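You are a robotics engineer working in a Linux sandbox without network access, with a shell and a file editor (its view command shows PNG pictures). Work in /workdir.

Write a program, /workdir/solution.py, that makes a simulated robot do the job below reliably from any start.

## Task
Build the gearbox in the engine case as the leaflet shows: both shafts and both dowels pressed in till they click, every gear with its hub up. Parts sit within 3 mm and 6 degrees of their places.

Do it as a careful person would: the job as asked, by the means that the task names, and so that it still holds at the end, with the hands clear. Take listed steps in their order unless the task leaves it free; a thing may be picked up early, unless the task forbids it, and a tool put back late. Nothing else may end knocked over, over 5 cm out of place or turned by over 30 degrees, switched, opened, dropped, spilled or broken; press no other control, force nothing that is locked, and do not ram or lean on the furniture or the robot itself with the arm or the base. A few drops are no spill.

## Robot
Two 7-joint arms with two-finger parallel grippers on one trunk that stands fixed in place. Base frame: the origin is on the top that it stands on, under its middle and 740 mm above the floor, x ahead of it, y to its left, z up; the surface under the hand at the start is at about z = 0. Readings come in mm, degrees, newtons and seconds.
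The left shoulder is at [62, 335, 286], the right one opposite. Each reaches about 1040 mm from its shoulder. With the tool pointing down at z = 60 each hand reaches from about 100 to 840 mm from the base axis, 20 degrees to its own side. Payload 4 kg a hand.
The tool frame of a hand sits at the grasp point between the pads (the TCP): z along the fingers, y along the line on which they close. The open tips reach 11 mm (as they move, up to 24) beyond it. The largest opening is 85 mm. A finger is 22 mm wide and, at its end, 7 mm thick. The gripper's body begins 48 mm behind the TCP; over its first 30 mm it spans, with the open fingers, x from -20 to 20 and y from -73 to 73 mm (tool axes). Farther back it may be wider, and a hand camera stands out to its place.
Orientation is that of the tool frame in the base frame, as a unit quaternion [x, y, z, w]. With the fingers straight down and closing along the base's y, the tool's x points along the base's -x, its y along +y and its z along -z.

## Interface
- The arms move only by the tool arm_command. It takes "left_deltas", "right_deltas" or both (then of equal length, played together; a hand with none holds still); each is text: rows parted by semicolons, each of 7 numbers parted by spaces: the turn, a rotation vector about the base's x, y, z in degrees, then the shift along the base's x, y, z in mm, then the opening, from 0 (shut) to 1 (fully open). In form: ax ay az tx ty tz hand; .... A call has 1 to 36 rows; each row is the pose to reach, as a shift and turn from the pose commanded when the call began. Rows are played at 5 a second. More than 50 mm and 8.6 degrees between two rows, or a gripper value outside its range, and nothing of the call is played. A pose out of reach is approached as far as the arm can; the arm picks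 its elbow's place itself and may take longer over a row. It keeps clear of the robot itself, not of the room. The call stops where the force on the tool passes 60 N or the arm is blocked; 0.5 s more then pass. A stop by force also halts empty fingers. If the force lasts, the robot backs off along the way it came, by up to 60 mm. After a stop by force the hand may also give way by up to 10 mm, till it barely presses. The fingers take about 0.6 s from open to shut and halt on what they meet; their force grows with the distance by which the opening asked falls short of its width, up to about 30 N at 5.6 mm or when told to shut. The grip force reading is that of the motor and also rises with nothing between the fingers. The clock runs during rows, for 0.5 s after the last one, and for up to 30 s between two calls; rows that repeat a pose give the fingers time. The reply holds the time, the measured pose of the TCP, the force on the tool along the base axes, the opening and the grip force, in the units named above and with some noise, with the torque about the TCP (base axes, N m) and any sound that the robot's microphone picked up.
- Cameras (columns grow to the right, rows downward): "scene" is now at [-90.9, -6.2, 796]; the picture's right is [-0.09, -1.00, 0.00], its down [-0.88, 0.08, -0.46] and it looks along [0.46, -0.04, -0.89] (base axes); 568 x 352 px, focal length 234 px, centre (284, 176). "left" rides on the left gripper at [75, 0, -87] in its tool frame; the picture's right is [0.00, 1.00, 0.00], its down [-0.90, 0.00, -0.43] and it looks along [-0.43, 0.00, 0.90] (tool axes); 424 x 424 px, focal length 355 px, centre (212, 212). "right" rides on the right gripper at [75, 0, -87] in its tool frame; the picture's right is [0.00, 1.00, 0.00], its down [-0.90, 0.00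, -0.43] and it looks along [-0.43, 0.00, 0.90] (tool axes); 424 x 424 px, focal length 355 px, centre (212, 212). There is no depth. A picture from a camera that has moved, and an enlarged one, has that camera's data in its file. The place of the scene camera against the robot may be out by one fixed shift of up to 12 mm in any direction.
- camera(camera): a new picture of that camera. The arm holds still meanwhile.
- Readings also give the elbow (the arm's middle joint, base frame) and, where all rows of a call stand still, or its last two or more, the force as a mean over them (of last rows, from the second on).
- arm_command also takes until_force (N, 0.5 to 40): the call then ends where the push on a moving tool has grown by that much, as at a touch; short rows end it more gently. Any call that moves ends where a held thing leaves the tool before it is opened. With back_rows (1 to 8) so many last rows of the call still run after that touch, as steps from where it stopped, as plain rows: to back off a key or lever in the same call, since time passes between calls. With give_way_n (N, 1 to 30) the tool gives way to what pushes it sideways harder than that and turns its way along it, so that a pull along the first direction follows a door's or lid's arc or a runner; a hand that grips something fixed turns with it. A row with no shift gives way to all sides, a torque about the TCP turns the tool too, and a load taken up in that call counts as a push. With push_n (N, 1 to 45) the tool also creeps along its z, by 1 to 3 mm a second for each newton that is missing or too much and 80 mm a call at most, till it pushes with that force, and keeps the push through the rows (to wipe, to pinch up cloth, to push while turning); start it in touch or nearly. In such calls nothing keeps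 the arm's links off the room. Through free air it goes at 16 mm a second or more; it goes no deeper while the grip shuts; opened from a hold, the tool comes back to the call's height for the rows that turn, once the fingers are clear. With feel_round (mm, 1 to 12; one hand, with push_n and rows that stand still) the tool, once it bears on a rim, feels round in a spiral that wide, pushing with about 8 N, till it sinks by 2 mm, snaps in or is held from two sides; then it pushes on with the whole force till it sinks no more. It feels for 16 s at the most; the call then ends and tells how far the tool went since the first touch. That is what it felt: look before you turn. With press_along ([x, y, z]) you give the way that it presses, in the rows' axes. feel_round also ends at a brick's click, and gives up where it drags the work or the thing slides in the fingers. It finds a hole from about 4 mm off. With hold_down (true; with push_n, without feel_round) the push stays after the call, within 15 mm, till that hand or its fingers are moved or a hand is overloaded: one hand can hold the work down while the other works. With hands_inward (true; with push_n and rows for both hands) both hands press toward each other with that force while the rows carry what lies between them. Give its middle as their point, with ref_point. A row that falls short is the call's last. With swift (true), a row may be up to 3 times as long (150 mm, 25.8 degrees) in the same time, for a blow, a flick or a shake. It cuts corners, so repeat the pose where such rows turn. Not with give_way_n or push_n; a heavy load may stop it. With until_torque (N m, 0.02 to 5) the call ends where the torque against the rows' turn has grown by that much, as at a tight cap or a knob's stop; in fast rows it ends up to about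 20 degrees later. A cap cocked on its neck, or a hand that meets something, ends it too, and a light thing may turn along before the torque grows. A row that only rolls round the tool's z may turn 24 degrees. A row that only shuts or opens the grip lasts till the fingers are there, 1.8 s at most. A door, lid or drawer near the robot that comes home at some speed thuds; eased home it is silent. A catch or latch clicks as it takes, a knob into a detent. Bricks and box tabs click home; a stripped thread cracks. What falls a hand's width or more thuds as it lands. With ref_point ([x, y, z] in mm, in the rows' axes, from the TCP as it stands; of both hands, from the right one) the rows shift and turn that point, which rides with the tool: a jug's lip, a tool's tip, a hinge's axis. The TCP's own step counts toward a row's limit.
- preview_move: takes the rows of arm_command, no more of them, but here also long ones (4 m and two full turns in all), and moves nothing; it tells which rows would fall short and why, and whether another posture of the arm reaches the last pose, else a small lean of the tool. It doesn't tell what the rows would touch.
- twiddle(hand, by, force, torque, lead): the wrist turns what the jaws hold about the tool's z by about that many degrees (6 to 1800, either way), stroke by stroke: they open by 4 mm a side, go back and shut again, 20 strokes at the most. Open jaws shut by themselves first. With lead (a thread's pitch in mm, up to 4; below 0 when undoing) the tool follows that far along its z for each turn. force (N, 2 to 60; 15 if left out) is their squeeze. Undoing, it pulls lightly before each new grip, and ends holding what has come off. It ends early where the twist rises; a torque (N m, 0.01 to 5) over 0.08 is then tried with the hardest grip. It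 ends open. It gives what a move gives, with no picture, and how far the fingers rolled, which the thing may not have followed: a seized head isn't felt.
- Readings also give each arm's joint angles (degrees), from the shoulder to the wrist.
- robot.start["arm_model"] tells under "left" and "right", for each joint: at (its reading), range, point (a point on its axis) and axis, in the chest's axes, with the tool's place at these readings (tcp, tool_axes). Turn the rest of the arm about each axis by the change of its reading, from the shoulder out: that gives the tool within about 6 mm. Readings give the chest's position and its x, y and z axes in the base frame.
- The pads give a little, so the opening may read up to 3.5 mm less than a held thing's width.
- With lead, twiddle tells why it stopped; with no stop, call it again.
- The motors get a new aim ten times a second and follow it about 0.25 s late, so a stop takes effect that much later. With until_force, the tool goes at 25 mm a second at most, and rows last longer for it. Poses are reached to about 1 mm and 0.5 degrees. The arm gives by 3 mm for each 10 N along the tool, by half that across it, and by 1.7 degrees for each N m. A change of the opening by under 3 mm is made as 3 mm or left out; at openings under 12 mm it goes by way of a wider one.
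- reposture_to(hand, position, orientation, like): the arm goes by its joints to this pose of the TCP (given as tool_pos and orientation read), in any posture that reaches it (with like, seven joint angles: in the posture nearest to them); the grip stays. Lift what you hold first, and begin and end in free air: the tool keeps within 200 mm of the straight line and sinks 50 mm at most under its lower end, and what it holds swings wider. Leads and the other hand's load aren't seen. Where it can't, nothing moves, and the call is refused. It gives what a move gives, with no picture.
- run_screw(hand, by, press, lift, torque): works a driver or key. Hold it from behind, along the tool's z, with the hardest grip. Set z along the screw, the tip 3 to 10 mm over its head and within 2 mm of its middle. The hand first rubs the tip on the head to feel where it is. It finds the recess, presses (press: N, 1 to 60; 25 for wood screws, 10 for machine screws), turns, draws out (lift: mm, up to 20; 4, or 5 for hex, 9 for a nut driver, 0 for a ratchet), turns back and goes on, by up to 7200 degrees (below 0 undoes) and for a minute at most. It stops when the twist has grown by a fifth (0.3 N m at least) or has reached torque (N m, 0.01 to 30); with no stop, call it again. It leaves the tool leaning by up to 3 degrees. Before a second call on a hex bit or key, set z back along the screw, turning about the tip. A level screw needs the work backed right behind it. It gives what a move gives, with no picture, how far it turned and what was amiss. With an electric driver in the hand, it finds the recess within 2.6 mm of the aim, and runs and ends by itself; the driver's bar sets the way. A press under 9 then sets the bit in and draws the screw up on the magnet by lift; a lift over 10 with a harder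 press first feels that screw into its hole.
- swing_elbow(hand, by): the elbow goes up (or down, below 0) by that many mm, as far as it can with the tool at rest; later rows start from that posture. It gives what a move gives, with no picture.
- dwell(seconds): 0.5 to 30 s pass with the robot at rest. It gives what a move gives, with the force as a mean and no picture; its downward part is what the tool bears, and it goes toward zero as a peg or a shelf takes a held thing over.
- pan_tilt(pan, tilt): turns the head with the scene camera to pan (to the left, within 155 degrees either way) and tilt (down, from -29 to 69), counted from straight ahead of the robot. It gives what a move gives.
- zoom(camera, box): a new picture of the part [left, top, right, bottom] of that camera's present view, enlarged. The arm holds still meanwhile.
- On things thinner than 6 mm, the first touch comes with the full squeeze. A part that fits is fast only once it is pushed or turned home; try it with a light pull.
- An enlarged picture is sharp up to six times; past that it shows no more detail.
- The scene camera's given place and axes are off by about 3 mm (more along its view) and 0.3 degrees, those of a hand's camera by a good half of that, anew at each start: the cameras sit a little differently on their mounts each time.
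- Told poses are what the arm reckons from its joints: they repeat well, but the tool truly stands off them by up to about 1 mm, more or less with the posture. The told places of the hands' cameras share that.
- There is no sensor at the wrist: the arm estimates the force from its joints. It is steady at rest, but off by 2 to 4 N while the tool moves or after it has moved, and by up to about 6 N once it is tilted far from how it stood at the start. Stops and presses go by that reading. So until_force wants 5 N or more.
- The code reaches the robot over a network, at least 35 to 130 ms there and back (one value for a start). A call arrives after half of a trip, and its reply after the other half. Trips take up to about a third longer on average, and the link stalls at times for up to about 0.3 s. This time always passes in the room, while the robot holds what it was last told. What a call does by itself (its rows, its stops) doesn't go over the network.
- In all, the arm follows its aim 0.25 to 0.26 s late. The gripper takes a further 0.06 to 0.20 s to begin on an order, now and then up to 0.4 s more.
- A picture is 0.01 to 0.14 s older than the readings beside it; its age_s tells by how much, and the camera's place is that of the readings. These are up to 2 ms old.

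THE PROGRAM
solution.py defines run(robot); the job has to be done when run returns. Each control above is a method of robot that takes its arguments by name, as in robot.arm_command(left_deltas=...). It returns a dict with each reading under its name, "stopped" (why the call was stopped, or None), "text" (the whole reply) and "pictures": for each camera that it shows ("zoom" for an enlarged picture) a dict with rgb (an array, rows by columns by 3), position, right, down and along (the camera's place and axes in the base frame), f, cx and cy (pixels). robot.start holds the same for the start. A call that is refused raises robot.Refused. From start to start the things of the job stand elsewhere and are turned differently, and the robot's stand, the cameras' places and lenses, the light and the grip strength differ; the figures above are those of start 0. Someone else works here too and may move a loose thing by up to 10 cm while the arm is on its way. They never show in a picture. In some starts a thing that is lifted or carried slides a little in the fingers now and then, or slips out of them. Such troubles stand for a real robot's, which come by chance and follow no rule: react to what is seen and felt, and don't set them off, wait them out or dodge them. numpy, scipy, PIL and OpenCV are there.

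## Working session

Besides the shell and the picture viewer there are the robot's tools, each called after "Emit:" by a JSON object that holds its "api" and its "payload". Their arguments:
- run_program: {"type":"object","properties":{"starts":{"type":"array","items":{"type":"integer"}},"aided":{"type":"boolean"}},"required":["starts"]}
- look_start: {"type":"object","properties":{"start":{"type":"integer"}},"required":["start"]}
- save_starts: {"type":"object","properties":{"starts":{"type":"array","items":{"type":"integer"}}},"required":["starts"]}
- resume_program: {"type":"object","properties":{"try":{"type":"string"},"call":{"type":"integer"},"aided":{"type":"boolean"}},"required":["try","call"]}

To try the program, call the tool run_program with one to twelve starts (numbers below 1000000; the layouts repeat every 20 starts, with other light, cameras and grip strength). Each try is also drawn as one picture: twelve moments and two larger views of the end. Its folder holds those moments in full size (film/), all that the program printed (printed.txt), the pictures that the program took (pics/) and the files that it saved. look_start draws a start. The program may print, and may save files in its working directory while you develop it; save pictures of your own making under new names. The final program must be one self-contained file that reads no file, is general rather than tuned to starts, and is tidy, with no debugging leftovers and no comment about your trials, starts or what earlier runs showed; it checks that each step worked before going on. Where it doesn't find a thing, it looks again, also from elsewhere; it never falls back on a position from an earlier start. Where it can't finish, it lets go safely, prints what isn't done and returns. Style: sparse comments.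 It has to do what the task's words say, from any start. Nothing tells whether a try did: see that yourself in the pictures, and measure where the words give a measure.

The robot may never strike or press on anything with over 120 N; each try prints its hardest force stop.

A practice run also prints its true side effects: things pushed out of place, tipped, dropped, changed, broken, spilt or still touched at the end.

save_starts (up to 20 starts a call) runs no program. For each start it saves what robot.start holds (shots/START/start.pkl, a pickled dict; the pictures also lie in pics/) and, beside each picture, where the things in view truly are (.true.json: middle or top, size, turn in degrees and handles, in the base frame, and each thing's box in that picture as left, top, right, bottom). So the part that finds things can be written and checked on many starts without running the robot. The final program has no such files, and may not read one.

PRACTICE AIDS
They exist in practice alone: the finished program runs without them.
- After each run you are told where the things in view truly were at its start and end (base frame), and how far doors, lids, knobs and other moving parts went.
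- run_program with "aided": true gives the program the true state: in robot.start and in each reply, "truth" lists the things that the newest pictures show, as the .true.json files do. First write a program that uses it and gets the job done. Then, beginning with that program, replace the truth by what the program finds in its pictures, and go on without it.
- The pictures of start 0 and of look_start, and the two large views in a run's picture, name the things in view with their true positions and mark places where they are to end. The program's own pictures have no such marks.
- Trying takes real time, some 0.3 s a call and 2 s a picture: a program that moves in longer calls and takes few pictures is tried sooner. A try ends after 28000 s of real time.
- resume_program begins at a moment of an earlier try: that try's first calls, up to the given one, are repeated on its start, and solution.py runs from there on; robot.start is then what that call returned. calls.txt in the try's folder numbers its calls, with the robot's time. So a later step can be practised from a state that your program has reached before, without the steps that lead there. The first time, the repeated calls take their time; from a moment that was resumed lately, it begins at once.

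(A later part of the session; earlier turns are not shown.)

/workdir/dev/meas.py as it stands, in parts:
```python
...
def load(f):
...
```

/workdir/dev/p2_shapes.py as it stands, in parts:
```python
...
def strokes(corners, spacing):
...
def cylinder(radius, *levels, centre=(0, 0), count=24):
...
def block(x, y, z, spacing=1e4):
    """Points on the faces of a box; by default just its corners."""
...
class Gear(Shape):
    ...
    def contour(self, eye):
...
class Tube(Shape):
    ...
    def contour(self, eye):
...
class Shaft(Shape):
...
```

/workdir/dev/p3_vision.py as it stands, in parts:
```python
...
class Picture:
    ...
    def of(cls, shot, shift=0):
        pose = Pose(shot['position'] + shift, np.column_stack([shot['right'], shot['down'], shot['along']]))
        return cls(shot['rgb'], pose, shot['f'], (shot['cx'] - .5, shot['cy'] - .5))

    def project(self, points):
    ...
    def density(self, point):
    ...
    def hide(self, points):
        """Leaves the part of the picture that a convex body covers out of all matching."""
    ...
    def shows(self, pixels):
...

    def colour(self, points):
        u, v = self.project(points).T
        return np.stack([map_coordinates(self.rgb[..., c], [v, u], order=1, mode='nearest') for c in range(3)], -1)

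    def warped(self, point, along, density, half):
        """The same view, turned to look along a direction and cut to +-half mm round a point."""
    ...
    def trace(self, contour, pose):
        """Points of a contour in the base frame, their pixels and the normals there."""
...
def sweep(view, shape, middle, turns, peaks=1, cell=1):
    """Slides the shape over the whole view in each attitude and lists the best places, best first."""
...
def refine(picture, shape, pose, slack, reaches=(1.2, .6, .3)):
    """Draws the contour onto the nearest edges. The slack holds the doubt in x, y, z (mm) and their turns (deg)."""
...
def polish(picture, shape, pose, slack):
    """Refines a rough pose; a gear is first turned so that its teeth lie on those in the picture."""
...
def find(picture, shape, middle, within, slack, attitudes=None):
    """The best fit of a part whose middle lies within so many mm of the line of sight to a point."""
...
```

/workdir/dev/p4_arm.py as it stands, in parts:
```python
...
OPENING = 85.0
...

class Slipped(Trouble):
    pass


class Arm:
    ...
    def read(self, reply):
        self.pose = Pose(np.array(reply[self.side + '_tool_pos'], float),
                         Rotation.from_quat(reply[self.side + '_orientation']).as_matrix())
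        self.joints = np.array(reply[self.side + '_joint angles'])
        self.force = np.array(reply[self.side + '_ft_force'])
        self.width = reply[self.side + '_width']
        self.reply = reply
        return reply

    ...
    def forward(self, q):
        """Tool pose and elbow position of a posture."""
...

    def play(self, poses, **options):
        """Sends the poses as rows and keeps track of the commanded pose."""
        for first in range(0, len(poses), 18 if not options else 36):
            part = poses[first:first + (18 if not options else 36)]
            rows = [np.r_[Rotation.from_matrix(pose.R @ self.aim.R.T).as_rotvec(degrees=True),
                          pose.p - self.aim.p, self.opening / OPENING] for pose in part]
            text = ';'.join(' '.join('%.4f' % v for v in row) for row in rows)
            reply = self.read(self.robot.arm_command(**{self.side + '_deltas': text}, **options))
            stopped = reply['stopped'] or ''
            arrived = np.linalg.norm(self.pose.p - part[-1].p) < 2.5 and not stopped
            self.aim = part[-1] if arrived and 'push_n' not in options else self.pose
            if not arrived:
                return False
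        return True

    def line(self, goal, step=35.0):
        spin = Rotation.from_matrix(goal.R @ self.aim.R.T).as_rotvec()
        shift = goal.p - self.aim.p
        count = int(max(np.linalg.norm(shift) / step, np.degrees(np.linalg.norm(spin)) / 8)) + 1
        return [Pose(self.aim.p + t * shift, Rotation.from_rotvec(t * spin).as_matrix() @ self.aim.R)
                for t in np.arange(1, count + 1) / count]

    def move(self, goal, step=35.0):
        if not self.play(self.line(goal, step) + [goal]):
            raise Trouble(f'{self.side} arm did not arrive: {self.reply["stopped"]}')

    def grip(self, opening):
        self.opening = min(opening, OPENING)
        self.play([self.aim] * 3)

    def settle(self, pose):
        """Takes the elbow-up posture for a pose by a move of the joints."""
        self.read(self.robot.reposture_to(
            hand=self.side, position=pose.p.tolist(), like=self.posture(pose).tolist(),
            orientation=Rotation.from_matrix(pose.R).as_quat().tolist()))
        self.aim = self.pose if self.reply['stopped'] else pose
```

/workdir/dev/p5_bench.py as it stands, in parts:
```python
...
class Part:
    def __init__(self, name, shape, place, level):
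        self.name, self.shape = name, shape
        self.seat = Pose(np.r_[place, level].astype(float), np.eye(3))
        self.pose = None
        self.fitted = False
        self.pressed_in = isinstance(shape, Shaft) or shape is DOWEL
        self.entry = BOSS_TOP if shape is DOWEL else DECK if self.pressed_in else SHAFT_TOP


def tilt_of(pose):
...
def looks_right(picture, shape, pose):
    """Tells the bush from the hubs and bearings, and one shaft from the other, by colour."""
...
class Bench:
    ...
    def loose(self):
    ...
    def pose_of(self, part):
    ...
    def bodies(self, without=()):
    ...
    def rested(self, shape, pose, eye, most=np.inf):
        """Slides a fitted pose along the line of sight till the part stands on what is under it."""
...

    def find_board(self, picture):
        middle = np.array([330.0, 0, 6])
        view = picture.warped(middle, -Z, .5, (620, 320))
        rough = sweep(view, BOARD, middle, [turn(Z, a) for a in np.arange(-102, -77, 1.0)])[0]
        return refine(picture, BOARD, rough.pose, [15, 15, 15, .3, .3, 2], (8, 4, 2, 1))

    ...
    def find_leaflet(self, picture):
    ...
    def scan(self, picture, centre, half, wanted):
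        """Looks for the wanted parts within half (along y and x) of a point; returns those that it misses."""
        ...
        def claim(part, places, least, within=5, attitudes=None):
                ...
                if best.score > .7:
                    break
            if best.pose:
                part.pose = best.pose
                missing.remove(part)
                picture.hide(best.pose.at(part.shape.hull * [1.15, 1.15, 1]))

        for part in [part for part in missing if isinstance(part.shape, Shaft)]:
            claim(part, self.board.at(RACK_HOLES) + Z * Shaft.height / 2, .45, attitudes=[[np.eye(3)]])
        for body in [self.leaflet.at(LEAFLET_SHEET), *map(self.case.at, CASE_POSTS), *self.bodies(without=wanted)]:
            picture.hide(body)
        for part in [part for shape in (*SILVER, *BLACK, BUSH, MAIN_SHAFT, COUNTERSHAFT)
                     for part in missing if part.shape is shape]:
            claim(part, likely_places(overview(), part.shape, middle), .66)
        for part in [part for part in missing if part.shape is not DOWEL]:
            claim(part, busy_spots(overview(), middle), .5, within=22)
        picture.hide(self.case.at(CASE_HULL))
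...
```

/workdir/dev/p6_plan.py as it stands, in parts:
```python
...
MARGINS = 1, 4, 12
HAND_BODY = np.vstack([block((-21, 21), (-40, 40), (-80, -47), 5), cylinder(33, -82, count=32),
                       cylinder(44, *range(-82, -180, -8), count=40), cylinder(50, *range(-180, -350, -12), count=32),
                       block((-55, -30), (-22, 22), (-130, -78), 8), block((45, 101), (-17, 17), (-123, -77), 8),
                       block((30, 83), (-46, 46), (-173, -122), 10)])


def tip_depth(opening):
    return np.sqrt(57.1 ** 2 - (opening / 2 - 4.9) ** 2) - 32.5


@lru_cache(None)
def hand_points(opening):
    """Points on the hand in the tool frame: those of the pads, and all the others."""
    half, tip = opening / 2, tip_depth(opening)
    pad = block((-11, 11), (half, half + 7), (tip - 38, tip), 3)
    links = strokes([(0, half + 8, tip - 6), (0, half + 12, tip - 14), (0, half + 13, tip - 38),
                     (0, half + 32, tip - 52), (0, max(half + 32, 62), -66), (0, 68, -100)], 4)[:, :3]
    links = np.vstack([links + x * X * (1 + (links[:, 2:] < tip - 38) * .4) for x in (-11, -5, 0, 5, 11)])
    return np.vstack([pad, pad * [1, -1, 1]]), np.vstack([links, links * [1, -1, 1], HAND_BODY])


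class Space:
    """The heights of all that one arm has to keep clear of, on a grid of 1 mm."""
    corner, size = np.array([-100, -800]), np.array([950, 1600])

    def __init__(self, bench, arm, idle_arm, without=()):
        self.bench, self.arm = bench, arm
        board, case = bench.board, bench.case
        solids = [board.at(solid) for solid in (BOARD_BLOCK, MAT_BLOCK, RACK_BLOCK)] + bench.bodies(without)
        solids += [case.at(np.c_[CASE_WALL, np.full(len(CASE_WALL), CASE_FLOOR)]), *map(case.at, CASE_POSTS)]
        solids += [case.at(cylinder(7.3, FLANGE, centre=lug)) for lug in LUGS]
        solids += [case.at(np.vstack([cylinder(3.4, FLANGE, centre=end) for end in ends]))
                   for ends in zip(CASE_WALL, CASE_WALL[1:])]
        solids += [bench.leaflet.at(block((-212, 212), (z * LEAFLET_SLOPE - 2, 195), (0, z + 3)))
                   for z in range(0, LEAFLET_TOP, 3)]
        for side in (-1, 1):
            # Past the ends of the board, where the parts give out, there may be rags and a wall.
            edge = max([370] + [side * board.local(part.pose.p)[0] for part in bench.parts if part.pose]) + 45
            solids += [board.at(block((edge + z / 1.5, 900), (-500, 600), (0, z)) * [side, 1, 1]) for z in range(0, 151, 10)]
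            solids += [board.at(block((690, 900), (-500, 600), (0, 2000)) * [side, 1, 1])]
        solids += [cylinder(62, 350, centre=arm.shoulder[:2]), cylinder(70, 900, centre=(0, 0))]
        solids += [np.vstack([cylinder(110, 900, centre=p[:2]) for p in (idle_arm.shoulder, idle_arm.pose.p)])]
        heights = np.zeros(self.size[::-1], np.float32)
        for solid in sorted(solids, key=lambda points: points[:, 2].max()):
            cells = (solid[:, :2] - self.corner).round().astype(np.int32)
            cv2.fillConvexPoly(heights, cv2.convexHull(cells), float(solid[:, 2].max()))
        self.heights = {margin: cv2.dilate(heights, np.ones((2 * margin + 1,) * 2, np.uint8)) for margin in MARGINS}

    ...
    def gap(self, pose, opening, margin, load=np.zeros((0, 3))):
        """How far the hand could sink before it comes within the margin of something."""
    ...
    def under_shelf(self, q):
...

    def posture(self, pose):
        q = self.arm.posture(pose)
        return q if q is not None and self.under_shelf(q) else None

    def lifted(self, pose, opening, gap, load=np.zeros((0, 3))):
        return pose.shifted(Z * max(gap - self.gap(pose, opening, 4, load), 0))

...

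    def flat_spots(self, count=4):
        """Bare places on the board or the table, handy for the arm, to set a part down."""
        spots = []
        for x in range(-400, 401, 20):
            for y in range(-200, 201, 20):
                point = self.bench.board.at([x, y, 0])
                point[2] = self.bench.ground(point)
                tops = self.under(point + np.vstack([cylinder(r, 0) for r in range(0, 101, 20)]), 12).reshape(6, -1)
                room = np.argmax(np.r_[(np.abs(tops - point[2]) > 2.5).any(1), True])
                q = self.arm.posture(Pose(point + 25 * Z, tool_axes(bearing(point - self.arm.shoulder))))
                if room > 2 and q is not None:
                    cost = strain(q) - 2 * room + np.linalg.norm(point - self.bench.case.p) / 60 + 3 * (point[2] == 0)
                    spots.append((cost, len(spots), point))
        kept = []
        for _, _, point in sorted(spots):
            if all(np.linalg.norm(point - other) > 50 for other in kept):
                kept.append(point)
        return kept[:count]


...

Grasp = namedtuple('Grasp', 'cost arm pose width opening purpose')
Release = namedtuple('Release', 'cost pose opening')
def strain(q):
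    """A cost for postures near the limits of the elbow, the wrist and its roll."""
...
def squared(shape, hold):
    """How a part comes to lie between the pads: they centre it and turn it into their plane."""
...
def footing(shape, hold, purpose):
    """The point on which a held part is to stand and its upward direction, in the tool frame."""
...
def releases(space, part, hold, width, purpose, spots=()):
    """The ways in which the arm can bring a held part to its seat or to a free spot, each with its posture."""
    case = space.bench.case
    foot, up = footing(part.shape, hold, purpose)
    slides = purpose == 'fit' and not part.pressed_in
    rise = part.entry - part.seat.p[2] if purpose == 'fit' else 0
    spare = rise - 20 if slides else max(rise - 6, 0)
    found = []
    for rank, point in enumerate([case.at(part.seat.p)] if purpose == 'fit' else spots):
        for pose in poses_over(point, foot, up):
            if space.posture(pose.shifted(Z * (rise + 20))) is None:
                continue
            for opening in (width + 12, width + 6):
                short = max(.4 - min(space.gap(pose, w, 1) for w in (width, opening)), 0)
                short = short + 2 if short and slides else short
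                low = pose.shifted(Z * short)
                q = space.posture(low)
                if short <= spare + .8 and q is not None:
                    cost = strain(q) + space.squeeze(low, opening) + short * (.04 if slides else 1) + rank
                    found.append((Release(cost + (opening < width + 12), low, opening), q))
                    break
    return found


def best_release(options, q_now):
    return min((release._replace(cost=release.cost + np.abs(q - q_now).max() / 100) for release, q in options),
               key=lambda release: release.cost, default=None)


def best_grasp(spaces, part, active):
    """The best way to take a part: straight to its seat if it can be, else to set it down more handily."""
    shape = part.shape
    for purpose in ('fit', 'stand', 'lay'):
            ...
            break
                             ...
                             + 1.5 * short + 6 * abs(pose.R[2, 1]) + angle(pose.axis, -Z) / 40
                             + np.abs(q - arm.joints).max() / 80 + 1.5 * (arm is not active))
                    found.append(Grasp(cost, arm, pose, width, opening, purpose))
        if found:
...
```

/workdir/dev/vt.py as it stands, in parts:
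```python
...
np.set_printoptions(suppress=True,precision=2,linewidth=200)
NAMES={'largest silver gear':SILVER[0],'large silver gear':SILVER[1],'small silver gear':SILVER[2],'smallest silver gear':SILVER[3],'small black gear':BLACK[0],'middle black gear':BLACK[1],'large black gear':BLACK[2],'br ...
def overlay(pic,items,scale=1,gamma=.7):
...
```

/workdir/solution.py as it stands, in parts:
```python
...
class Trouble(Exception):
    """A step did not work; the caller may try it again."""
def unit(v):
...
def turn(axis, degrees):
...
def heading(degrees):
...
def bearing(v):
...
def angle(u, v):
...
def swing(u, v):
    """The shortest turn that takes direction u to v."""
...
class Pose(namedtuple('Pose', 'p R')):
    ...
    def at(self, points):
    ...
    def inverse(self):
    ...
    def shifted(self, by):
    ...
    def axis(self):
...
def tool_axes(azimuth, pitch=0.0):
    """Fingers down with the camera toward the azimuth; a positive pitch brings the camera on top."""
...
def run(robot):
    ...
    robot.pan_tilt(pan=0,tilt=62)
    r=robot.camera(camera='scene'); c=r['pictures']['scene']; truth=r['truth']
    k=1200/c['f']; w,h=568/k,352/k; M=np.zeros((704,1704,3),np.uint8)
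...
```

```bash
cd /workdir; cp -r dev /tmp/dev_bak1; python3 - <<'EOF'
import re
def sub(path, old, new):
    s=open(path).read(); assert s.count(old)==1,(path,old,s.count(old)); open(path,'w').write(s.replace(old,new))

# ---- vision
sub('dev/p3_vision.py','''    def colour(self, points):''','''    def sees(self, point):
        return self.pose.local(point)[2] > 10 and self.shows(self.project([point]))[0]

    def colour(self, points):''')

# ---- arm
s=open('dev/p4_arm.py').read()
head=s[:s.index('class Slipped')]
kin=s[s.index('    def posture(self, pose):'):s.index('    def play(self')]
new=head.rstrip('\n')+'''
HAND_BODY = np.vstack([block((-21, 21), (-40, 40), (-80, -47), 5), cylinder(33, -82, count=32),
                       cylinder(44, *range(-82, -180, -8), count=40), cylinder(50, *range(-180, -350, -12), count=32),
                       block((-55, -30), (-22, 22), (-130, -78), 8), block((45, 101), (-17, 17), (-123, -77), 8),
                       block((30, 83), (-46, 46), (-173, -122), 10)])


def tip_depth(opening):
    return np.sqrt(57.1 ** 2 - (opening / 2 - 4.9) ** 2) - 32.5


def finger(opening):
    """Points on one pad and on the links behind it, in the tool frame."""
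    half, tip = opening / 2, tip_depth(opening)
    links = strokes([(0, half + 8, tip - 6), (0, half + 12, tip - 14), (0, half + 13, tip - 38),
                     (0, half + 32, tip - 52), (0, max(half + 32, 62), -66), (0, 68, -100)], 4)[:, :3]
    links = np.vstack([links + x * X * (1 + (links[:, 2:] < tip - 38) * .4) for x in (-11, -5, 0, 5, 11)])
    return block((-11, 11), (half, half + 7), (tip - 38, tip), 3), links


@lru_cache(None)
def hand_points(opening):
    pad, links = finger(opening)
    return np.vstack([pad, pad * [1, -1, 1]]), np.vstack([links, links * [1, -1, 1], HAND_BODY])


class Slipped(Trouble):
    pass


class Arm:
    def __init__(self, robot, side):
        self.robot, self.side = robot, side
        self.sign = 1 if side == 'left' else -1
        self.mirror = np.diag([1.0, self.sign, 1.0])
        joints = np.array(robot.start['arm_model'][side]['point']) + robot.start['chest position']
        self.shoulder = np.r_[joints[0, :2], joints[1, 2]]
        self.rest = Pose(self.mirror @ [290, 440, 230], tool_axes(25 * self.sign))
        self.opening = OPENING
        self.load = self.hold = self.load_width = None
        self.clicks = 0
        self.read(robot.start)
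        self.aim = self.pose
        self.lens = Picture.of(robot.start['pictures'][side])
        self.lens.pose = self.pose.inverse() @ self.lens.pose
        self.lens_error = self.calibrate()

    def calibrate(self):
        """How far the camera sits off its told place, judged by where it sees the open pads."""
        view = self.lens.warped(np.zeros(3), self.lens.pose.axis, 2, (75, 40))
        rough = sweep(view, PADS, Z * PADS.height / 2, [np.eye(3)])[0]
        fit = refine(self.lens, PADS, rough.pose, [3, 3, 3, .1, .1, .2])
        return -fit.pose.p * (fit.score > .5)

    def read(self, reply):
        self.pose = Pose(np.array(reply[self.side + '_tool_pos'], float),
                         Rotation.from_quat(reply[self.side + '_orientation']).as_matrix())
        self.joints = np.array(reply[self.side + '_joint angles'])
        self.width = reply[self.side + '_width']
        self.stopped = reply.get('stopped')
        self.clicks += 'snap' in reply.get('text', '')
        if self.load:
            self.load.pose = self.pose @ self.hold
        return reply

    def check_load(self):
        if self.load and (self.width < self.load_width - 3.5 or 'left the' in (self.stopped or '')):
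            part, self.load = self.load, None
            raise Slipped(f'the {part.name} slipped out')

    def carried(self):
        return self.hold.at(self.load.shape.hull) if self.load else np.zeros((0, 3))

'''+kin+'''    def play(self, poses, **options):
        """Sends the poses as rows and keeps track of the commanded pose. Tells whether the last was reached."""
        for first in range(0, len(poses), 30):
            batch = poses[first:first + 30]
            rows = [np.r_[Rotation.from_matrix(pose.R @ self.aim.R.T).as_rotvec(degrees=True),
                          pose.p - self.aim.p, self.opening / OPENING] for pose in batch]
            text = ';'.join(' '.join('%.4f' % v for v in row) for row in rows)
            self.read(self.robot.arm_command(**{self.side + '_deltas': text}, **options))
            arrived = np.linalg.norm(self.pose.p - batch[-1].p) < 2.5 and not self.stopped
            self.aim = batch[-1] if arrived and 'push_n' not in options else self.pose
            self.check_load()
            if not arrived:
                return False
        return True

    def line(self, goal, step=30.0):
        spin = Rotation.from_matrix(goal.R @ self.aim.R.T).as_rotvec()
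        shift = goal.p - self.aim.p
        count = int(max(np.linalg.norm(shift) / step, np.degrees(np.linalg.norm(spin)) / 8)) + 1
        return [Pose(self.aim.p + t * shift, Rotation.from_rotvec(t * spin).as_matrix() @ self.aim.R)
                for t in np.arange(1, count + 1) / count]

    def move(self, goal, step=30.0):
        if not self.play(self.line(goal, step) + [goal]):
            raise Trouble(f'the {self.side} arm did not arrive: {self.stopped}')

    def feel(self, goal, force=8, step=4.0):
        """Moves till it touches something; tells whether it got there."""
        return self.play(self.line(goal, step), until_force=force)

    def grip(self, opening):
        self.opening = min(opening, OPENING)
        if opening:
            self.load = None
        self.play([self.aim] * 2)

    def settle(self, q):
        """Goes to a posture by a move of the joints."""
        pose = self.forward(q)[0]
        try:
            self.read(self.robot.reposture_to(hand=self.side, position=pose.p.tolist(), like=q.tolist(),
                                              orientation=Rotation.from_matrix(pose.R).as_quat().tolist()))
        except self.robot.Refused as refusal:
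            raise Trouble(f'the {self.side} arm cannot take a posture: {refusal}')
        self.aim = self.pose if self.stopped else pose
        self.check_load()
        if self.stopped:
            raise Trouble(f'the {self.side} arm did not arrive: {self.stopped}')

    def wake(self):
        """From the start to the resting place, with the elbow coming up where there is no shelf above it."""
        clear = Pose(self.mirror @ [320, 330, 230], tool_axes(180 + 40 * self.sign))
        self.move(self.aim.shifted(Z * min(240 - self.aim.p[2], 0)))
        self.move(clear)
        self.read(self.robot.swing_elbow(hand=self.side, by=200))
        self.settle(self.posture(clear))
        self.move(Pose(self.rest.p, tool_axes(-50 * self.sign)))
        self.move(self.rest)

    def look(self, point, half):
        """An enlarged picture of +-half mm round a point, with the fingers masked."""
        local, size = self.pose.local(point), np.array(self.lens.rgb.shape[1::-1])
        reach = np.clip(half * self.lens.density(local), size.min() / 12, size.min() / 2)
        corner = np.clip(self.lens.project(local) - reach, 0, size - 2 * reach)
        reply = self.read(self.robot.zoom(camera=self.side, box=np.r_[corner, corner + 2 * reach].tolist()))
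        self.check_load()
        picture = Picture.of(reply['pictures']['zoom'], self.pose.R @ self.lens_error)
        pad, links = finger(self.width)
        for body, side in product((pad, links, np.vstack([pad[pad[:, 2] < -12], cylinder(20, -55)])), (1, -1)):
            picture.hide(self.pose.at(body * [1, side, 1]))
        return picture
'''
new=re.sub(r"LENS = .*\n","",new)
open('dev/p4_arm.py','w').write(new)

# ---- plan
s=open('dev/p6_plan.py').read()
s=s[:s.index('HAND_BODY = ')]+'\n\n'+s[s.index('class Space:'):]
open('dev/p6_plan.py','w').write(s)
sub('dev/p6_plan.py','def __init__(self, bench, arm, idle_arm, without=()):','def __init__(self, bench, arm, without=()):')
sub('dev/p6_plan.py','''solids += [np.vstack([cylinder(110, 900, centre=p[:2]) for p in (idle_arm.shoulder, idle_arm.pose.p)])]''',
'''solids += [np.vstack([cylinder(110, 900, centre=(x, -y)) for x, y, _ in (arm.shoulder, arm.rest.p)])]''')
s=open('dev/p6_plan.py').read()
a,b=s.index('    def lifted('),s.index('    def flat_spots')
s=s[:a]+'''    def roomy(self, pose, margin):
        return self.gap(pose, max(self.arm.width, self.arm.opening), margin, self.arm.carried()) > margin

    def straight(self, goal):
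        """Whether a short straight move to the goal will do."""
        postures = [self.posture(pose) for pose in self.arm.line(goal, 5)]
        return (all(q is not None and np.abs(q - self.arm.joints).max() < 35 for q in postures)
                and all(self.roomy(pose, 4) for pose in self.arm.line(goal, 5)))

    def route(self, goal):
        """A pose above the hand and postures from there to above the goal, all with room to spare."""
        arm = self.arm
        home = Pose(np.array([330.0, 150 * arm.sign, 240]), tool_axes(-30 * arm.sign))
        for stops in ([arm.aim, goal], [arm.aim, home, goal]):
            for floor in range(60, 281, 10):
                poses = [stop.shifted(Z * max(floor - stop.p[2], 0)) for stop in stops]
                postures = [self.posture(pose) for pose in poses]
                if any(q is None for q in postures):
                    continue
                legs = [np.linspace(a, b, int(np.abs(b - a).max() / 2) + 2) for a, b in zip(postures, postures[1:])]
                if all(self.under_shelf(q) and self.roomy(arm.forward(q)[0], 12) for q in np.vstack(legs)):
                    return poses[0], postures
        raise Trouble(f'no free way for the {arm.side} arm')

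'''+s[b:]
open('dev/p6_plan.py','w').write(s)
sub('dev/p6_plan.py',"spare = rise - 20 if slides else max(rise - 6, 0)","spare = rise - 20 if slides else rise - 6 if rise else 2")
sub('dev/p6_plan.py','''def best_release(options, q_now):
    return min((release._replace(cost=release.cost + np.abs(q - q_now).max() / 100) for release, q in options),''',
'''def best_release(options, q_now, stride=100):
    return min((release._replace(cost=release.cost + np.abs(q - q_now).max() / stride) for release, q in options),''')
sub('dev/p6_plan.py','def best_grasp(spaces, part, active):','def best_grasp(spaces, part, active, stride=80):')
sub('dev/p6_plan.py','np.abs(q - arm.joints).max() / 80','np.abs(q - arm.joints).max() / stride')
sub('dev/p6_plan.py',"Grasp = namedtuple('Grasp', 'cost arm pose width opening purpose')","Grasp = namedtuple('Grasp', 'cost arm pose width opening')")
sub('dev/p6_plan.py',"Grasp(cost, arm, pose, width, opening, purpose)","Grasp(cost, arm, pose, width, opening)")
sub('dev/p5_bench.py','''            claim(part, self.board.at(RACK_HOLES) + Z * Shaft.height / 2, .45, attitudes=[[np.eye(3)]])''',
'''            holes = self.board.at(RACK_HOLES) + Z * Shaft.height / 2
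            claim(part, filter(picture.sees, holes), .45, attitudes=[[np.eye(3)]])''')
sub('dev/p5_bench.py',"self.pose = None\n","self.pose = None\n") if 0 else None
EOF
cat > dev/p7_job.py <<'EOF'


# ---------------------------------------------------------------- the job

def near(a, b, mm, degrees):
    return np.linalg.norm(a.p - b.p) < mm and np.degrees(Rotation.from_matrix(a.R @ b.R.T).magnitude()) < degrees


class Job:
    def __init__(self, robot):
        self.robot = robot
        self.arms = [Arm(robot, side) for side in ('left', 'right')]
        self.arm = self.arms[1]
        self.bench = Bench()
        self.scene_error = np.zeros(3)

    def space(self):
        return Space(self.bench, self.arm, [self.arm.load])

    def travel(self, goal):
        arm, space = self.arm, self.space()
        if not space.straight(goal):
            above, postures = space.route(goal)
            if not near(above, arm.aim, 1, 1):
                arm.move(above)
            for a, b in zip(postures, postures[1:]):
                for q in np.linspace(a, b, int(np.abs(b - a).max() / 70) + 2)[1:]:
                    arm.settle(q)
        arm.move(goal)

    def park(self):
        if not near(self.arm.aim, self.arm.rest, 5, 5):
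            self.travel(self.arm.rest)

    def use(self, arm):
        if arm is not self.arm:
            self.park()
            self.arm = arm

    # Looking

    def mosaic(self):
        """The bench as the head sees it, put together from six enlarged pictures."""
        self.robot.pan_tilt(pan=0, tilt=62)
        whole, f = Picture.of(self.robot.start['pictures']['scene']), 1200
        tile = np.array(whole.rgb.shape[1::-1])
        size = tile * whole.f / f
        shots = [[self.robot.zoom(camera='scene', box=np.r_[corner, corner + size].tolist())['pictures']['zoom']
                  for corner in whole.centre + .5 + size * [(-1.5, row), (-.5, row), (.5, row)]] for row in (-1, 0)]
        rgb = np.vstack([np.hstack([shot['rgb'] for shot in row]) for row in shots])
        return Picture.of(dict(shots[0][0], rgb=rgb, f=f, cx=1.5 * tile[0], cy=tile[1]), self.scene_error)

    def survey(self):
        """Finds the case and all loose parts anew."""
        bench, first = self.bench, self.bench.board is None
        if not first:
            self.park()
        picture = self.mosaic()
        if first:
            board = bench.find_board(picture)
            if board.score < .3:
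                raise Trouble('the parts board is not in view')
            sight = picture.pose.p - board.pose.p
            self.scene_error = -sight * board.pose.p[2] / sight[2]
            picture.pose, bench.board = (pose.shifted(self.scene_error) for pose in (picture.pose, board.pose))
        bench.case, bench.leaflet = bench.find_case(picture).pose, bench.find_leaflet(picture).pose
        wanted = [part for part in bench.loose() if part is not self.arm.load]
        for part in wanted:
            part.pose = None
        bench.scan(picture, bench.board.p, (460, 240), wanted)
        if first:
            case, middle = bench.case, bench.case.at([-20, 0, DECK])
            self.hover_over(middle)
            self.find_case(middle, 140)
            error, bench.case = (bench.case.p - case.p) * [1, 1, 0], case
            self.scene_error += error
            bench.shift(error)

    def hover_over(self, point):
        """Brings the camera of the handier arm high over a point."""
        options = []
        for arm in [self.arm] if self.arm.load else self.arms:
            space = Space(self.bench, arm, [arm.load])
            for azimuth, height in product(range(0, 360, 15), (230, 190)):
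                pose = Pose(np.r_[point[:2], height] - 15 * heading(azimuth), tool_axes(azimuth))
                q = space.posture(pose)
                if q is not None and space.roomy(pose, 12):
                    cost = strain(q) + np.abs(q - arm.joints).max() / 80 - height / 40 + (arm is not self.arm)
                    options.append((cost, arm, pose))
        if not options:
            raise Trouble('a place is out of reach')
        _, arm, pose = min(options, key=lambda option: option[0])
        self.use(arm)
        self.travel(pose)

    def search(self):
        """Goes over the bench with the hand cameras for the parts that the head did not find."""
        bench = self.bench
        grid = [bench.board.at([x, y * way, 16]) for x, way in zip((-360, -180, 0, 180, 360), (1, -1, 1, -1, 1))
                for y in (-150, 0, 150)]
        for place in bench.suspects[:3] + grid:
            missing = [part for part in bench.loose() if not part.pose]
            if not missing:
                return
            try:
                self.hover_over(place)
            except Trouble:
                continue
            bench.scan(self.arm.look(place, 125), place, (125, 125), missing)

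    def find_case(self, point, half):
        bench = self.bench
        picture = self.arm.look(point, half)
        for body in bench.bodies():
            picture.hide(body)
        fit = refine(picture, CASE, bench.case, [3, 3, 1, .1, .1, 1], (2, 1, .5))
        if fit.score < .6:
            fit = bench.find_case(self.arm.look(point, 300))
            fit = refine(picture, CASE, fit.pose, [3, 3, 1, .1, .1, 1], (2, 1, .5))
        if fit.score < .45:
            raise Trouble('the case is not where it was')
        bench.case = fit.pose

    def spot(self, part):
        """Finds a loose part anew from close by."""
        bench, shape = self.bench, part.shape
        middle = shape.middle(part.pose)
        picture = self.arm.look(middle, max(shape.radius, shape.height / 3) + 25)
        fit = find(picture, shape, middle, 14, [4, 4, 2, 5, 5, 5])
        if fit.score > .55 and looks_right(picture, shape, fit.pose):
            part.pose = bench.settled(picture, shape, fit.pose)
            return True
        bench.mistakes.append((shape, middle))
        part.pose = None
        if bench.scan(self.arm.look(middle, 200), middle, (130, 130), [part]):
            raise Trouble(f'the {part.name} is not where it was')
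        return False

    def check_hold(self):
        """Sees how the part lies in the hand now."""
        arm = self.arm
        shape = arm.load.shape
        picture = arm.look(shape.middle(arm.load.pose), max(shape.radius, shape.height / 2) + 12)
        picture.pose = arm.pose.inverse() @ picture.pose
        slack = [1.5, .3, 3, .5, 3, 5] if isinstance(shape, Gear) or shape is BUSH else [.3, .3, 3, .3, .5, 5]
        fit = polish(picture, shape, arm.hold, slack)
        if fit.score < .55:
            wider = find(picture, shape, shape.middle(arm.hold), 14, [4, .5, 4, 1, 6, 5],
                         [[turn(Y, a) @ arm.hold.R for a in range(-30, 31, 5)]])
            fit = max(fit, wider, key=lambda fit: fit.score)
        if fit.score > .4:
            arm.hold = fit.pose
            arm.load.pose = arm.pose @ arm.hold

    def seated(self, part):
        """Whether a picture shows the part at its seat."""
        seat = self.bench.case @ part.seat
        picture = self.arm.look(part.shape.middle(seat), max(part.shape.radius, part.shape.height / 2) + 20)
        fit = polish(picture, part.shape, seat, [.7, .7, 4, 2, 2, 5])
        return fit.score > .45 and np.linalg.norm(fit.pose.p - seat.p) < 3 and tilt_of(fit.pose) < 6

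    # Taking

    def approach(self, part):
        """Hovers over the part till a fresh look at it agrees with the planned grasp."""
        fresh = False
        for _ in range(6):
            spaces = [Space(self.bench, arm, [part]) for arm in self.arms]
            grasp = best_grasp(spaces, part, self.arm, 10 if fresh else 80)
            hover = grasp.pose.shifted(-20 * grasp.pose.axis)
            tips = hover.at(hand_points(round(grasp.opening))[0])[:, 2].min()
            hover = hover.shifted(Z * max(part.pose.at(part.shape.hull)[:, 2].max() + 35 - tips, 20))
            if fresh and grasp.arm is self.arm and near(hover, self.arm.aim, 25, 20):
                self.arm.opening = min(grasp.opening, OPENING)
                self.arm.move(hover)
                return grasp
            self.use(grasp.arm)
            self.arm.opening = min(grasp.opening + 20, OPENING)
            self.travel(hover)
            fresh = self.spot(part)
        raise Trouble(f'no steady view of the {part.name}')

    def take(self, part):
        shape = part.shape
        grasp = self.approach(part)
        arm, hover, planned = self.arm, self.arm.aim, part.pose
        arm.move(grasp.pose.shifted(-20 * grasp.pose.axis), 15)
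        picture = arm.look(shape.middle(planned), max(shape.radius, shape.height / 3) + 12)
        fit = polish(picture, shape, planned, [2, 2, .5, 1, 1, 3])
        if fit.score < .4:
            raise Trouble(f'the {part.name} has been moved')
        part.pose = fit.pose
        goal = grasp.pose.shifted(shape.middle(part.pose) - shape.middle(planned))
        if not arm.feel(goal) and np.linalg.norm(arm.pose.p - goal.p) > 2.5:
            raise Trouble(f'something is in the way of the {part.name}')
        arm.grip(0)
        if abs(arm.width - grasp.width) > 3:
            raise Trouble(f'the {part.name} is not between the fingers')
        arm.load, arm.hold, arm.load_width = part, squared(shape, arm.pose.inverse() @ part.pose), arm.width
        arm.move(arm.aim.shifted(Z * min(hover.p[2] - arm.aim.p[2], 40)), 10)

    # Putting

    def plan_release(self, stride):
        arm, space = self.arm, self.space()
        for purpose in ('fit', 'stand', 'lay'):
            spots = space.flat_spots() if purpose != 'fit' else ()
            release = best_release(releases(space, arm.load, arm.hold, arm.width, purpose, spots), arm.joints, stride)
            if release:
                return purpose, release
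        raise Trouble(f'no way to set the {arm.load.name} down')

    def over(self, pose, height):
        """The pose raised till the lowest point of the load is at a height."""
        return pose.shifted(Z * (height - pose.at(self.arm.carried())[:, 2].min()))

    def put(self, part):
        arm, bench, fresh = self.arm, self.bench, False
        for _ in range(6):
            purpose, release = self.plan_release(10 if fresh else 100)
            foot = release.pose.at(arm.carried())[:, 2].min()
            above = bench.case.p[2] + part.entry + (35 if part.pressed_in else 15) if purpose == 'fit' else foot + 35
            hover = self.over(release.pose, above)
            if fresh and near(hover, arm.aim, 12, 8):
                break
            self.travel(hover)
            if purpose == 'fit':
                self.find_case(bench.case.at(part.seat.p * [1, 1, 0] + DECK * Z), 70 if part.pressed_in else 110)
            self.check_hold()
            fresh = True
        else:
            raise Trouble(f'no steady hold on the {part.name}')
        if purpose != 'fit':
            arm.move(self.over(release.pose, foot + 8), 15)
            arm.feel(release.pose, 6, 2)
            self.let_go(release, hover)
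        elif part.pressed_in:
            self.press_in(part, release, hover)
        else:
            self.slide_on(part, release, hover)

    def let_go(self, release, hover):
        self.arm.grip(release.opening)
        self.arm.move(self.arm.aim.shifted(Z * (hover.p[2] - self.arm.aim.p[2])), 20)

    def depth(self, part):
        """How far the foot of the held part is below the mouth of its seat."""
        foot, _ = footing(part.shape, self.arm.hold, 'fit')
        return part.entry - self.bench.case.local(self.arm.pose.at(foot))[2]

    def slide_on(self, part, release, hover):
        arm = self.arm
        arm.move(hover.shifted(-8 * Z))
        arm.feel(release.pose)
        if self.depth(part) < 8:
            arm.move(hover)
            return
        self.let_go(release, hover)
        part.fitted = self.seated(part)
        if not part.fitted:
            raise Trouble(f'the {part.name} is not at its seat')

    def press_in(self, part, release, hover):
        arm, clicks = self.arm, self.arm.clicks
        full = part.entry - part.seat.p[2]
        arm.move(hover.shifted(-31 * Z), 15)
        arm.feel(release.pose.shifted(-2 * Z), 8, 1.5)
        if self.depth(part) < 3:
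            arm.play([arm.aim] * 10, push_n=10, feel_round=2.5, press_along=[0, 0, -1])
        if self.depth(part) < 3:
            arm.move(hover, 10)
            return
        if arm.clicks == clicks:
            arm.feel(arm.aim.shifted(-Z * (full - self.depth(part) + 11)), 30, 1.5)
            arm.move(arm.pose)
        self.let_go(release, hover.shifted(Z * part.shape.height / 2))
        part.fitted = arm.clicks > clicks
        if not part.fitted:
            raise Trouble(f'the {part.name} did not click')

    # The whole

    def recover(self):
        arm = self.arm
        if not arm.load:
            arm.grip(max(arm.opening, arm.width + 10))
        self.survey()

    def install(self, part):
        trouble = None
        for _ in range(10):
            try:
                if trouble:
                    self.recover()
                trouble = None
                if not all(loose.pose for loose in self.bench.loose()):
                    self.search()
                if not part.pose:
                    raise Trouble(f'the {part.name} cannot be found')
                if not self.arm.load:
                    self.take(part)
                self.put(part)
            except Trouble as error:
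                trouble = error
            if part.fitted:
                return
        raise Trouble(trouble or f'the {part.name} does not go on')

    def build(self):
        for arm in self.arms:
            arm.wake()
        self.survey()
        for part in self.bench.parts:
            self.install(part)
        self.park()


def run(robot):
    job = Job(robot)
    try:
        job.build()
    except (Trouble, robot.Refused) as trouble:
        print(f'Stopped: {trouble}. Not fitted:', ', '.join(part.name for part in job.bench.loose()) or 'nothing')
EOF
python3 - <<'EOF'
def sub(path, old, new):
    s=open(path).read(); assert s.count(old)==1,(path,old,s.count(old)); open(path,'w').write(s.replace(old,new))
sub('/workdir/dev/p5_bench.py','''    def find_board(self, picture):''','''    def settled(self, picture, shape, pose):
        """A fitted pose put to rest; one that is nearly level is fitted again as quite level."""
        level = np.round(pose.axis[2]) * Z if abs(pose.axis[2]) > .7 else unit(pose.axis * [1, 1, 0])
        if angle(pose.axis, level) < 4:
            pose = Pose(shape.middle(pose) - level * shape.height / 2, swing(pose.axis, level) @ pose.R)
            pose = self.rested(shape, pose, picture.pose.p, 5)
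            return refine(picture, shape, pose, [2, 2, .3, .2, .2, 3], (.6, .3)).pose
        return self.rested(shape, pose, picture.pose.p, 2)

    def find_board(self, picture):''')
EOF
cat > dev/trace.py <<'EOF'


# ======================= development tracer =======================
import pickle, time, traceback, os
from PIL import Image
np.set_printoptions(suppress=True, precision=1, linewidth=220)
_LOG = open('log.txt', 'w'); _S = dict(n=0, depth=0, t=0, pic=0, truth=[], troubles=[])
def _log(*a): print('%3d %5.1f' % (_S['n'], _S['t']), ' ' * _S['depth'], *a, file=_LOG, flush=True)
class _Robot:
    def __init__(s, r): s.r = r; s.start = r.start; s.Refused = r.Refused
    def __getattr__(s, name):
        f = getattr(s.r, name)
        def call(**k):
            try: r = f(**k)
            except Exception as e: _log('REFUSED', name, str(e)[:300]); raise
            _S['n'] += 1; _S['t'] = r.get('time_s', _S['t'])
            if r.get('truth') and r.get('pictures'): _S['truth'] = r['truth']
            side = k.get('hand') or ('left' if 'left_deltas' in k else 'right' if 'right_deltas' in k else None)
            extra = [l[:200] for l in r['text'].split('\n') if not l.startswith(('left', 'right', 'chest', 'head pan', 'time_s', 'stops so far', 'picture', 'truth', 'zoom'))]
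            extra = [l.replace('the force on the tool changed by as much as was asked', 'FORCE').split('; the commanded')[0] for l in extra]
            if side:
                opts = {a: b for a, b in k.items() if a not in ('left_deltas', 'right_deltas', 'hand', 'position', 'orientation', 'like')}
                R = Rotation.from_quat(r[side + '_orientation']).as_matrix()
                _log('.', name[:3], side[0], opts or '', np.array(r[side + '_tool_pos']), 'az%.0f t%.1f' % (bearing(R[:, 1]) + 90, angle(R[:, 2], -Z)), 'F', np.array(r[side + '_ft_force']), 'w', r[side + '_width'], extra or '')
            return r
        return call
def _overlay(pic, shape, pose, tag):
    im = (255 * (pic.rgb / 255) ** .7).astype(np.uint8); im[pic.mask < .5, 2] = 140
    _, px, _ = pic.trace(shape.contour(pose.local(pic.pose.p)), pose)
    for u in px:
        if np.abs(u).max() < 1e4: cv2.circle(im, tuple(u.round().astype(int).tolist()), 0 + (im.shape[1] > 600), (255, 0, 0), -1)
    Image.fromarray(im).save('o%03d_%s.jpg' % (_S['n'], tag), quality=88)
def _true(part):
    name = 'hollow dowel' if part.shape is DOWEL else part.name
    ts = [t for t in _S['truth'] if t['name'] == name]
    pose = _JOB.bench.pose_of(part)
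    if not ts or not pose: return ''
    m = part.shape.middle(pose); t = min(ts, key=lambda t: np.linalg.norm(m - t['centre']))
    return 'TRUE %s t%s err %s' % (t['centre'], t.get('tilt'), m - t['centre'])
_PICS = []
def _wrapfit(name):
    f = globals()[name]
    def g(picture, shape, *a, **k):
        outer = not _S['pic']; _S['pic'] += 1
        try: fit = f(picture, shape, *a, **k)
        finally: _S['pic'] -= 1
        if outer and _S.get('in') not in ('survey', 'search', None):
            m = shape.middle(fit.pose); d = m - (shape.middle(a[0]) if isinstance(a[0], Pose) else a[0])
            _log('~', name, '%.2f' % fit.score, m, 'moved', d, 'tilt %.1f' % tilt_of(fit.pose))
            _overlay(picture, shape, fit.pose, _S['in'])
            _PICS.append(dict(n=_S['n'], where=_S['in'], fn=name, rgb=cv2.imencode('.png', picture.rgb.astype(np.uint8))[1], mask=np.packbits(picture.mask > .5), pose=tuple(picture.pose), f=picture.f, centre=picture.centre,
                              shape=[i for i, s in enumerate(SHAPES) if s is shape][0], start=tuple(a[0]), fit=(fit.score, tuple(fit.pose)), truth=_S['truth'], tool=tuple(_JOB.arm.pose), side=_JOB.arm.side))
        return fit
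    globals()[name] = g
SHAPES = [CASE, MAIN_SHAFT, COUNTERSHAFT, *SILVER, *BLACK, BUSH, DOWEL, BOARD, LEAFLET, PADS]
for _n in ('find', 'polish', 'refine'): _wrapfit(_n)
def _wrap(name):
    f = getattr(Job, name)
    def g(self, *a, **k):
        part = a[0] if a and isinstance(a[0], Part) else None
        _log('>', name, part.name if part else ''); _S['depth'] += 1; old = _S.get('in'); _S['in'] = name
        try:
            r = f(self, *a, **k)
            part = part or (self.arm.load if name == 'check_hold' else None)
            if name == 'survey':
                for p in self.bench.loose(): _log('  ', p.name, p.pose and (p.shape.middle(p.pose), round(tilt_of(p.pose))))
                _log('   case', self.bench.case.p, 'scene', self.scene_error, 'lens', [a.lens_error for a in self.arms])
            if name in ('spot', 'check_hold', 'seated'): _log('=', r, _true(part))
            if name == 'approach': _log('= grasp %.1f' % r.cost, r.arm.side, r.pose.p, 'w %.0f open %.0f' % (r.width, r.opening))
            if name == 'plan_release': _log('=', r[0], '%.1f' % r[1].cost, r[1].pose.p, 'open %.0f' % r[1].opening)
            return r
        except Trouble as e:
            if not getattr(e, 'seen', 0): e.seen = 1; _log('TROUBLE', e); _S['troubles'].append('%d:%s' % (_S['n'], str(e)[:70]))
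            if len(_S['troubles']) > MAX_TROUBLES: raise SystemError('too many troubles')
            raise
        finally: _S['depth'] -= 1; _S['in'] = old
    setattr(Job, name, g)
MAX_TROUBLES = 5
for _n, _f in list(vars(Job).items()):
    if callable(_f) and _n not in ('__init__', 'space', 'over', 'depth', 'use', 'build', 'mosaic', 'let_go'): _wrap(_n)
_mosaic = Job.mosaic
def _m(self):
    p = _mosaic(self); pickle.dump(dict(rgb=p.rgb.astype(np.uint8), pose=tuple(p.pose), f=p.f, centre=p.centre), open('mosaic%03d.pkl' % _S['n'], 'wb')); return p
Job.mosaic = _m
_init = Job.__init__
def _i(self, robot):
    global _JOB
    _JOB = self; _init(self, robot)
Job.__init__ = _i
_run = run
def run(robot):
    t0 = time.time()
    try: _run(_Robot(robot))
    except Exception: _log(traceback.format_exc()); print(traceback.format_exc()[-500:])
    pickle.dump(_PICS, open('fits.pkl', 'wb'))
    print('fitted %d, %d calls, sim %.0f s, real %.0f s' % (sum(p.fitted for p in _JOB.bench.parts), _S['n'], _S['t'], time.time() - t0), _S['troubles'])
EOF
cat > mk.sh <<'EOF'
#!/bin/bash
# mk.sh [clean]: builds solution.py from the parts (with the tracer unless "clean")
cd /workdir; cat dev/p[1-9]_*.py > solution.py; [ "$1" = clean ] || cat dev/trace.py >> solution.py; python3 -m py_compile solution.py
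EOF
chmod +x mk.sh; ./mk.sh; python3 - <<'EOF'
exec(open('/workdir/dev/vt.py').read())
class Fake:
    def __init__(s,n): s.start=pickle.load(open('/workdir/shots/%d/start.pkl'%n,'rb'))
for n in range(3):
    f=Fake(n); print([Arm(f,s).lens_error for s in('left','right')])
print(f.start.keys(), f.start['pictures']['scene'].keys())
EOF
```

```text
[array([-0.55,  0.4 ,  1.58]), array([ 2.32, -1.24, -1.48])]
[array([-1.44,  0.58, -4.76]), array([ 2.67, -1.28,  0.9 ])]
[array([-0.47,  2.08, -3.48]), array([1.38, 1.13, 2.42])]
dict_keys(['stopped', 'text', 'time_s', 'left_tool_pos', 'left_orientation', 'left_ft_force', 'left_torque', 'left_width', 'left_finger_force', 'left_joint angles', 'left_elbow', 'right_tool_pos', 'right_orientation', 'right_ft_force', 'right_torque', 'right_width', 'right_finger_force', 'right_joint angles', 'right_elbow', 'chest position', 'chest axes', 'head pan, tilt', 'pictures', 'arm_model']) dict_keys(['position', 'right', 'down', 'along', 'f', 'cx', 'cy', 'age_s', 'rgb'])
```

Emit:
{"api": "run_program", "payload": {"starts": [0], "aided": true}}

```text
start 0: the program ran to its end; ended at 42 s after 23 calls; force stops 0; side effects: none; picture: runs/012_start0/film.png
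truly, at the start (base frame, mm): largest silver gear middle [201.0, 300.0, 15.0], turned 144.0 degrees; small black gear middle [457.0, -138.0, 20.0], turned -168.0 degrees; large silver gear middle [341.0, 234.0, 20.0], turned -17.0 degrees; middle black gear middle [275.0, -330.0, 20.0], turned -90.0 degrees; small silver gear middle [441.0, 57.0, 20.0], turned 95.0 degrees; large black gear middle [200.0, -289.0, 14.0], turned -86.0 degrees; smallest silver gear middle [233.0, 156.0, 20.0], turned 115.0 degrees; bronze bush middle [297.0, -425.0, 6.0], turned 160.0 degrees; black main shaft middle [440.0, -230.0, 71.0], turned -90.0 degrees; silver countershaft middle [440.0, -290.0, 71.0], turned -90.0 degrees; hollow dowel middle [500.0, 59.0, 5.0], turned 135.0 degrees; hollow dowel middle [420.0, -115.0, 17.0], turned -4.0 degrees; left engine case middle [321.0, -40.0, 27.0], turned -90.0 degrees; gearbox parts board middle [350.0, -40.0, 15.0], turned -90.0 degrees; gearbox leaflet middle [625.0, -40.0, 133.0], turned -90.0 degrees
truly, at the end (base frame, mm): largest silver gear middle [201.0, 300.0, 15.0], turned 144.0 degrees; small black gear middle [457.0, -138.0, 20.0], turned -168.0 degrees; large silver gear middle [341.0, 234.0, 20.0], turned -17.0 degrees; middle black gear middle [275.0, -330.0, 20.0], turned -90.0 degrees; small silver gear middle [441.0, 57.0, 20.0], turned 95.0 degrees; large black gear middle [200.0, -289.0, 14.0], turned -86.0 degrees; smallest silver gear middle [233.0, 156.0, 20.0], turned 115.0 degrees; bronze bush middle [297.0, -425.0, 6.0], turned 160.0 degrees; black main shaft middle [440.0, -230.0, 71.0], turned -90.0 degrees; silver countershaft middle [440.0, -290.0, 71.0], turned -90.0 degrees; hollow dowel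 middle [500.0, 59.0, 5.0], turned 135.0 degrees; hollow dowel middle [420.0, -115.0, 17.0], turned -4.0 degrees; left engine case middle [321.0, -40.0, 27.0], turned -90.0 degrees; gearbox parts board middle [350.0, -40.0, 15.0], turned -90.0 degrees; orange shop t-shirt middle [408.0, 533.0, 44.0], its own corners (two of the hem, then the upper outer ends) [[400.0, 627.0, 3.0], [426.0, 523.0, 2.0], [279.0, 614.0, 12.0], [467.0, 602.0, 1.0]], the middle of its top edge [376.0, 423.0, 5.0], 12% lying open; gearbox leaflet middle [625.0, -40.0, 133.0], turned -90.0 degrees
^^^^^^
  File "solution.py", line 1445, in g
    r = f(self, *a, **k)
  File "solution.py", line 1172, in find_case
    picture = self.arm.look(point, half)
  File "solution.py", line 640, in look
    reply = self.read(self.robot.zoom(camera=self.side, box=np.r_[corner, corner + 2 * reach].tolist()))
  File "solution.py", line 528, in read
    self.pose = Pose(np.array(reply[self.side + '_tool_pos'], float),
                              ~~~~~^^^^^^^^^^^^^^^^^^^^^^^^^
KeyError: 'right_tool_pos'

fitted 0, 23 calls, sim 42 s, real 21 s []
```

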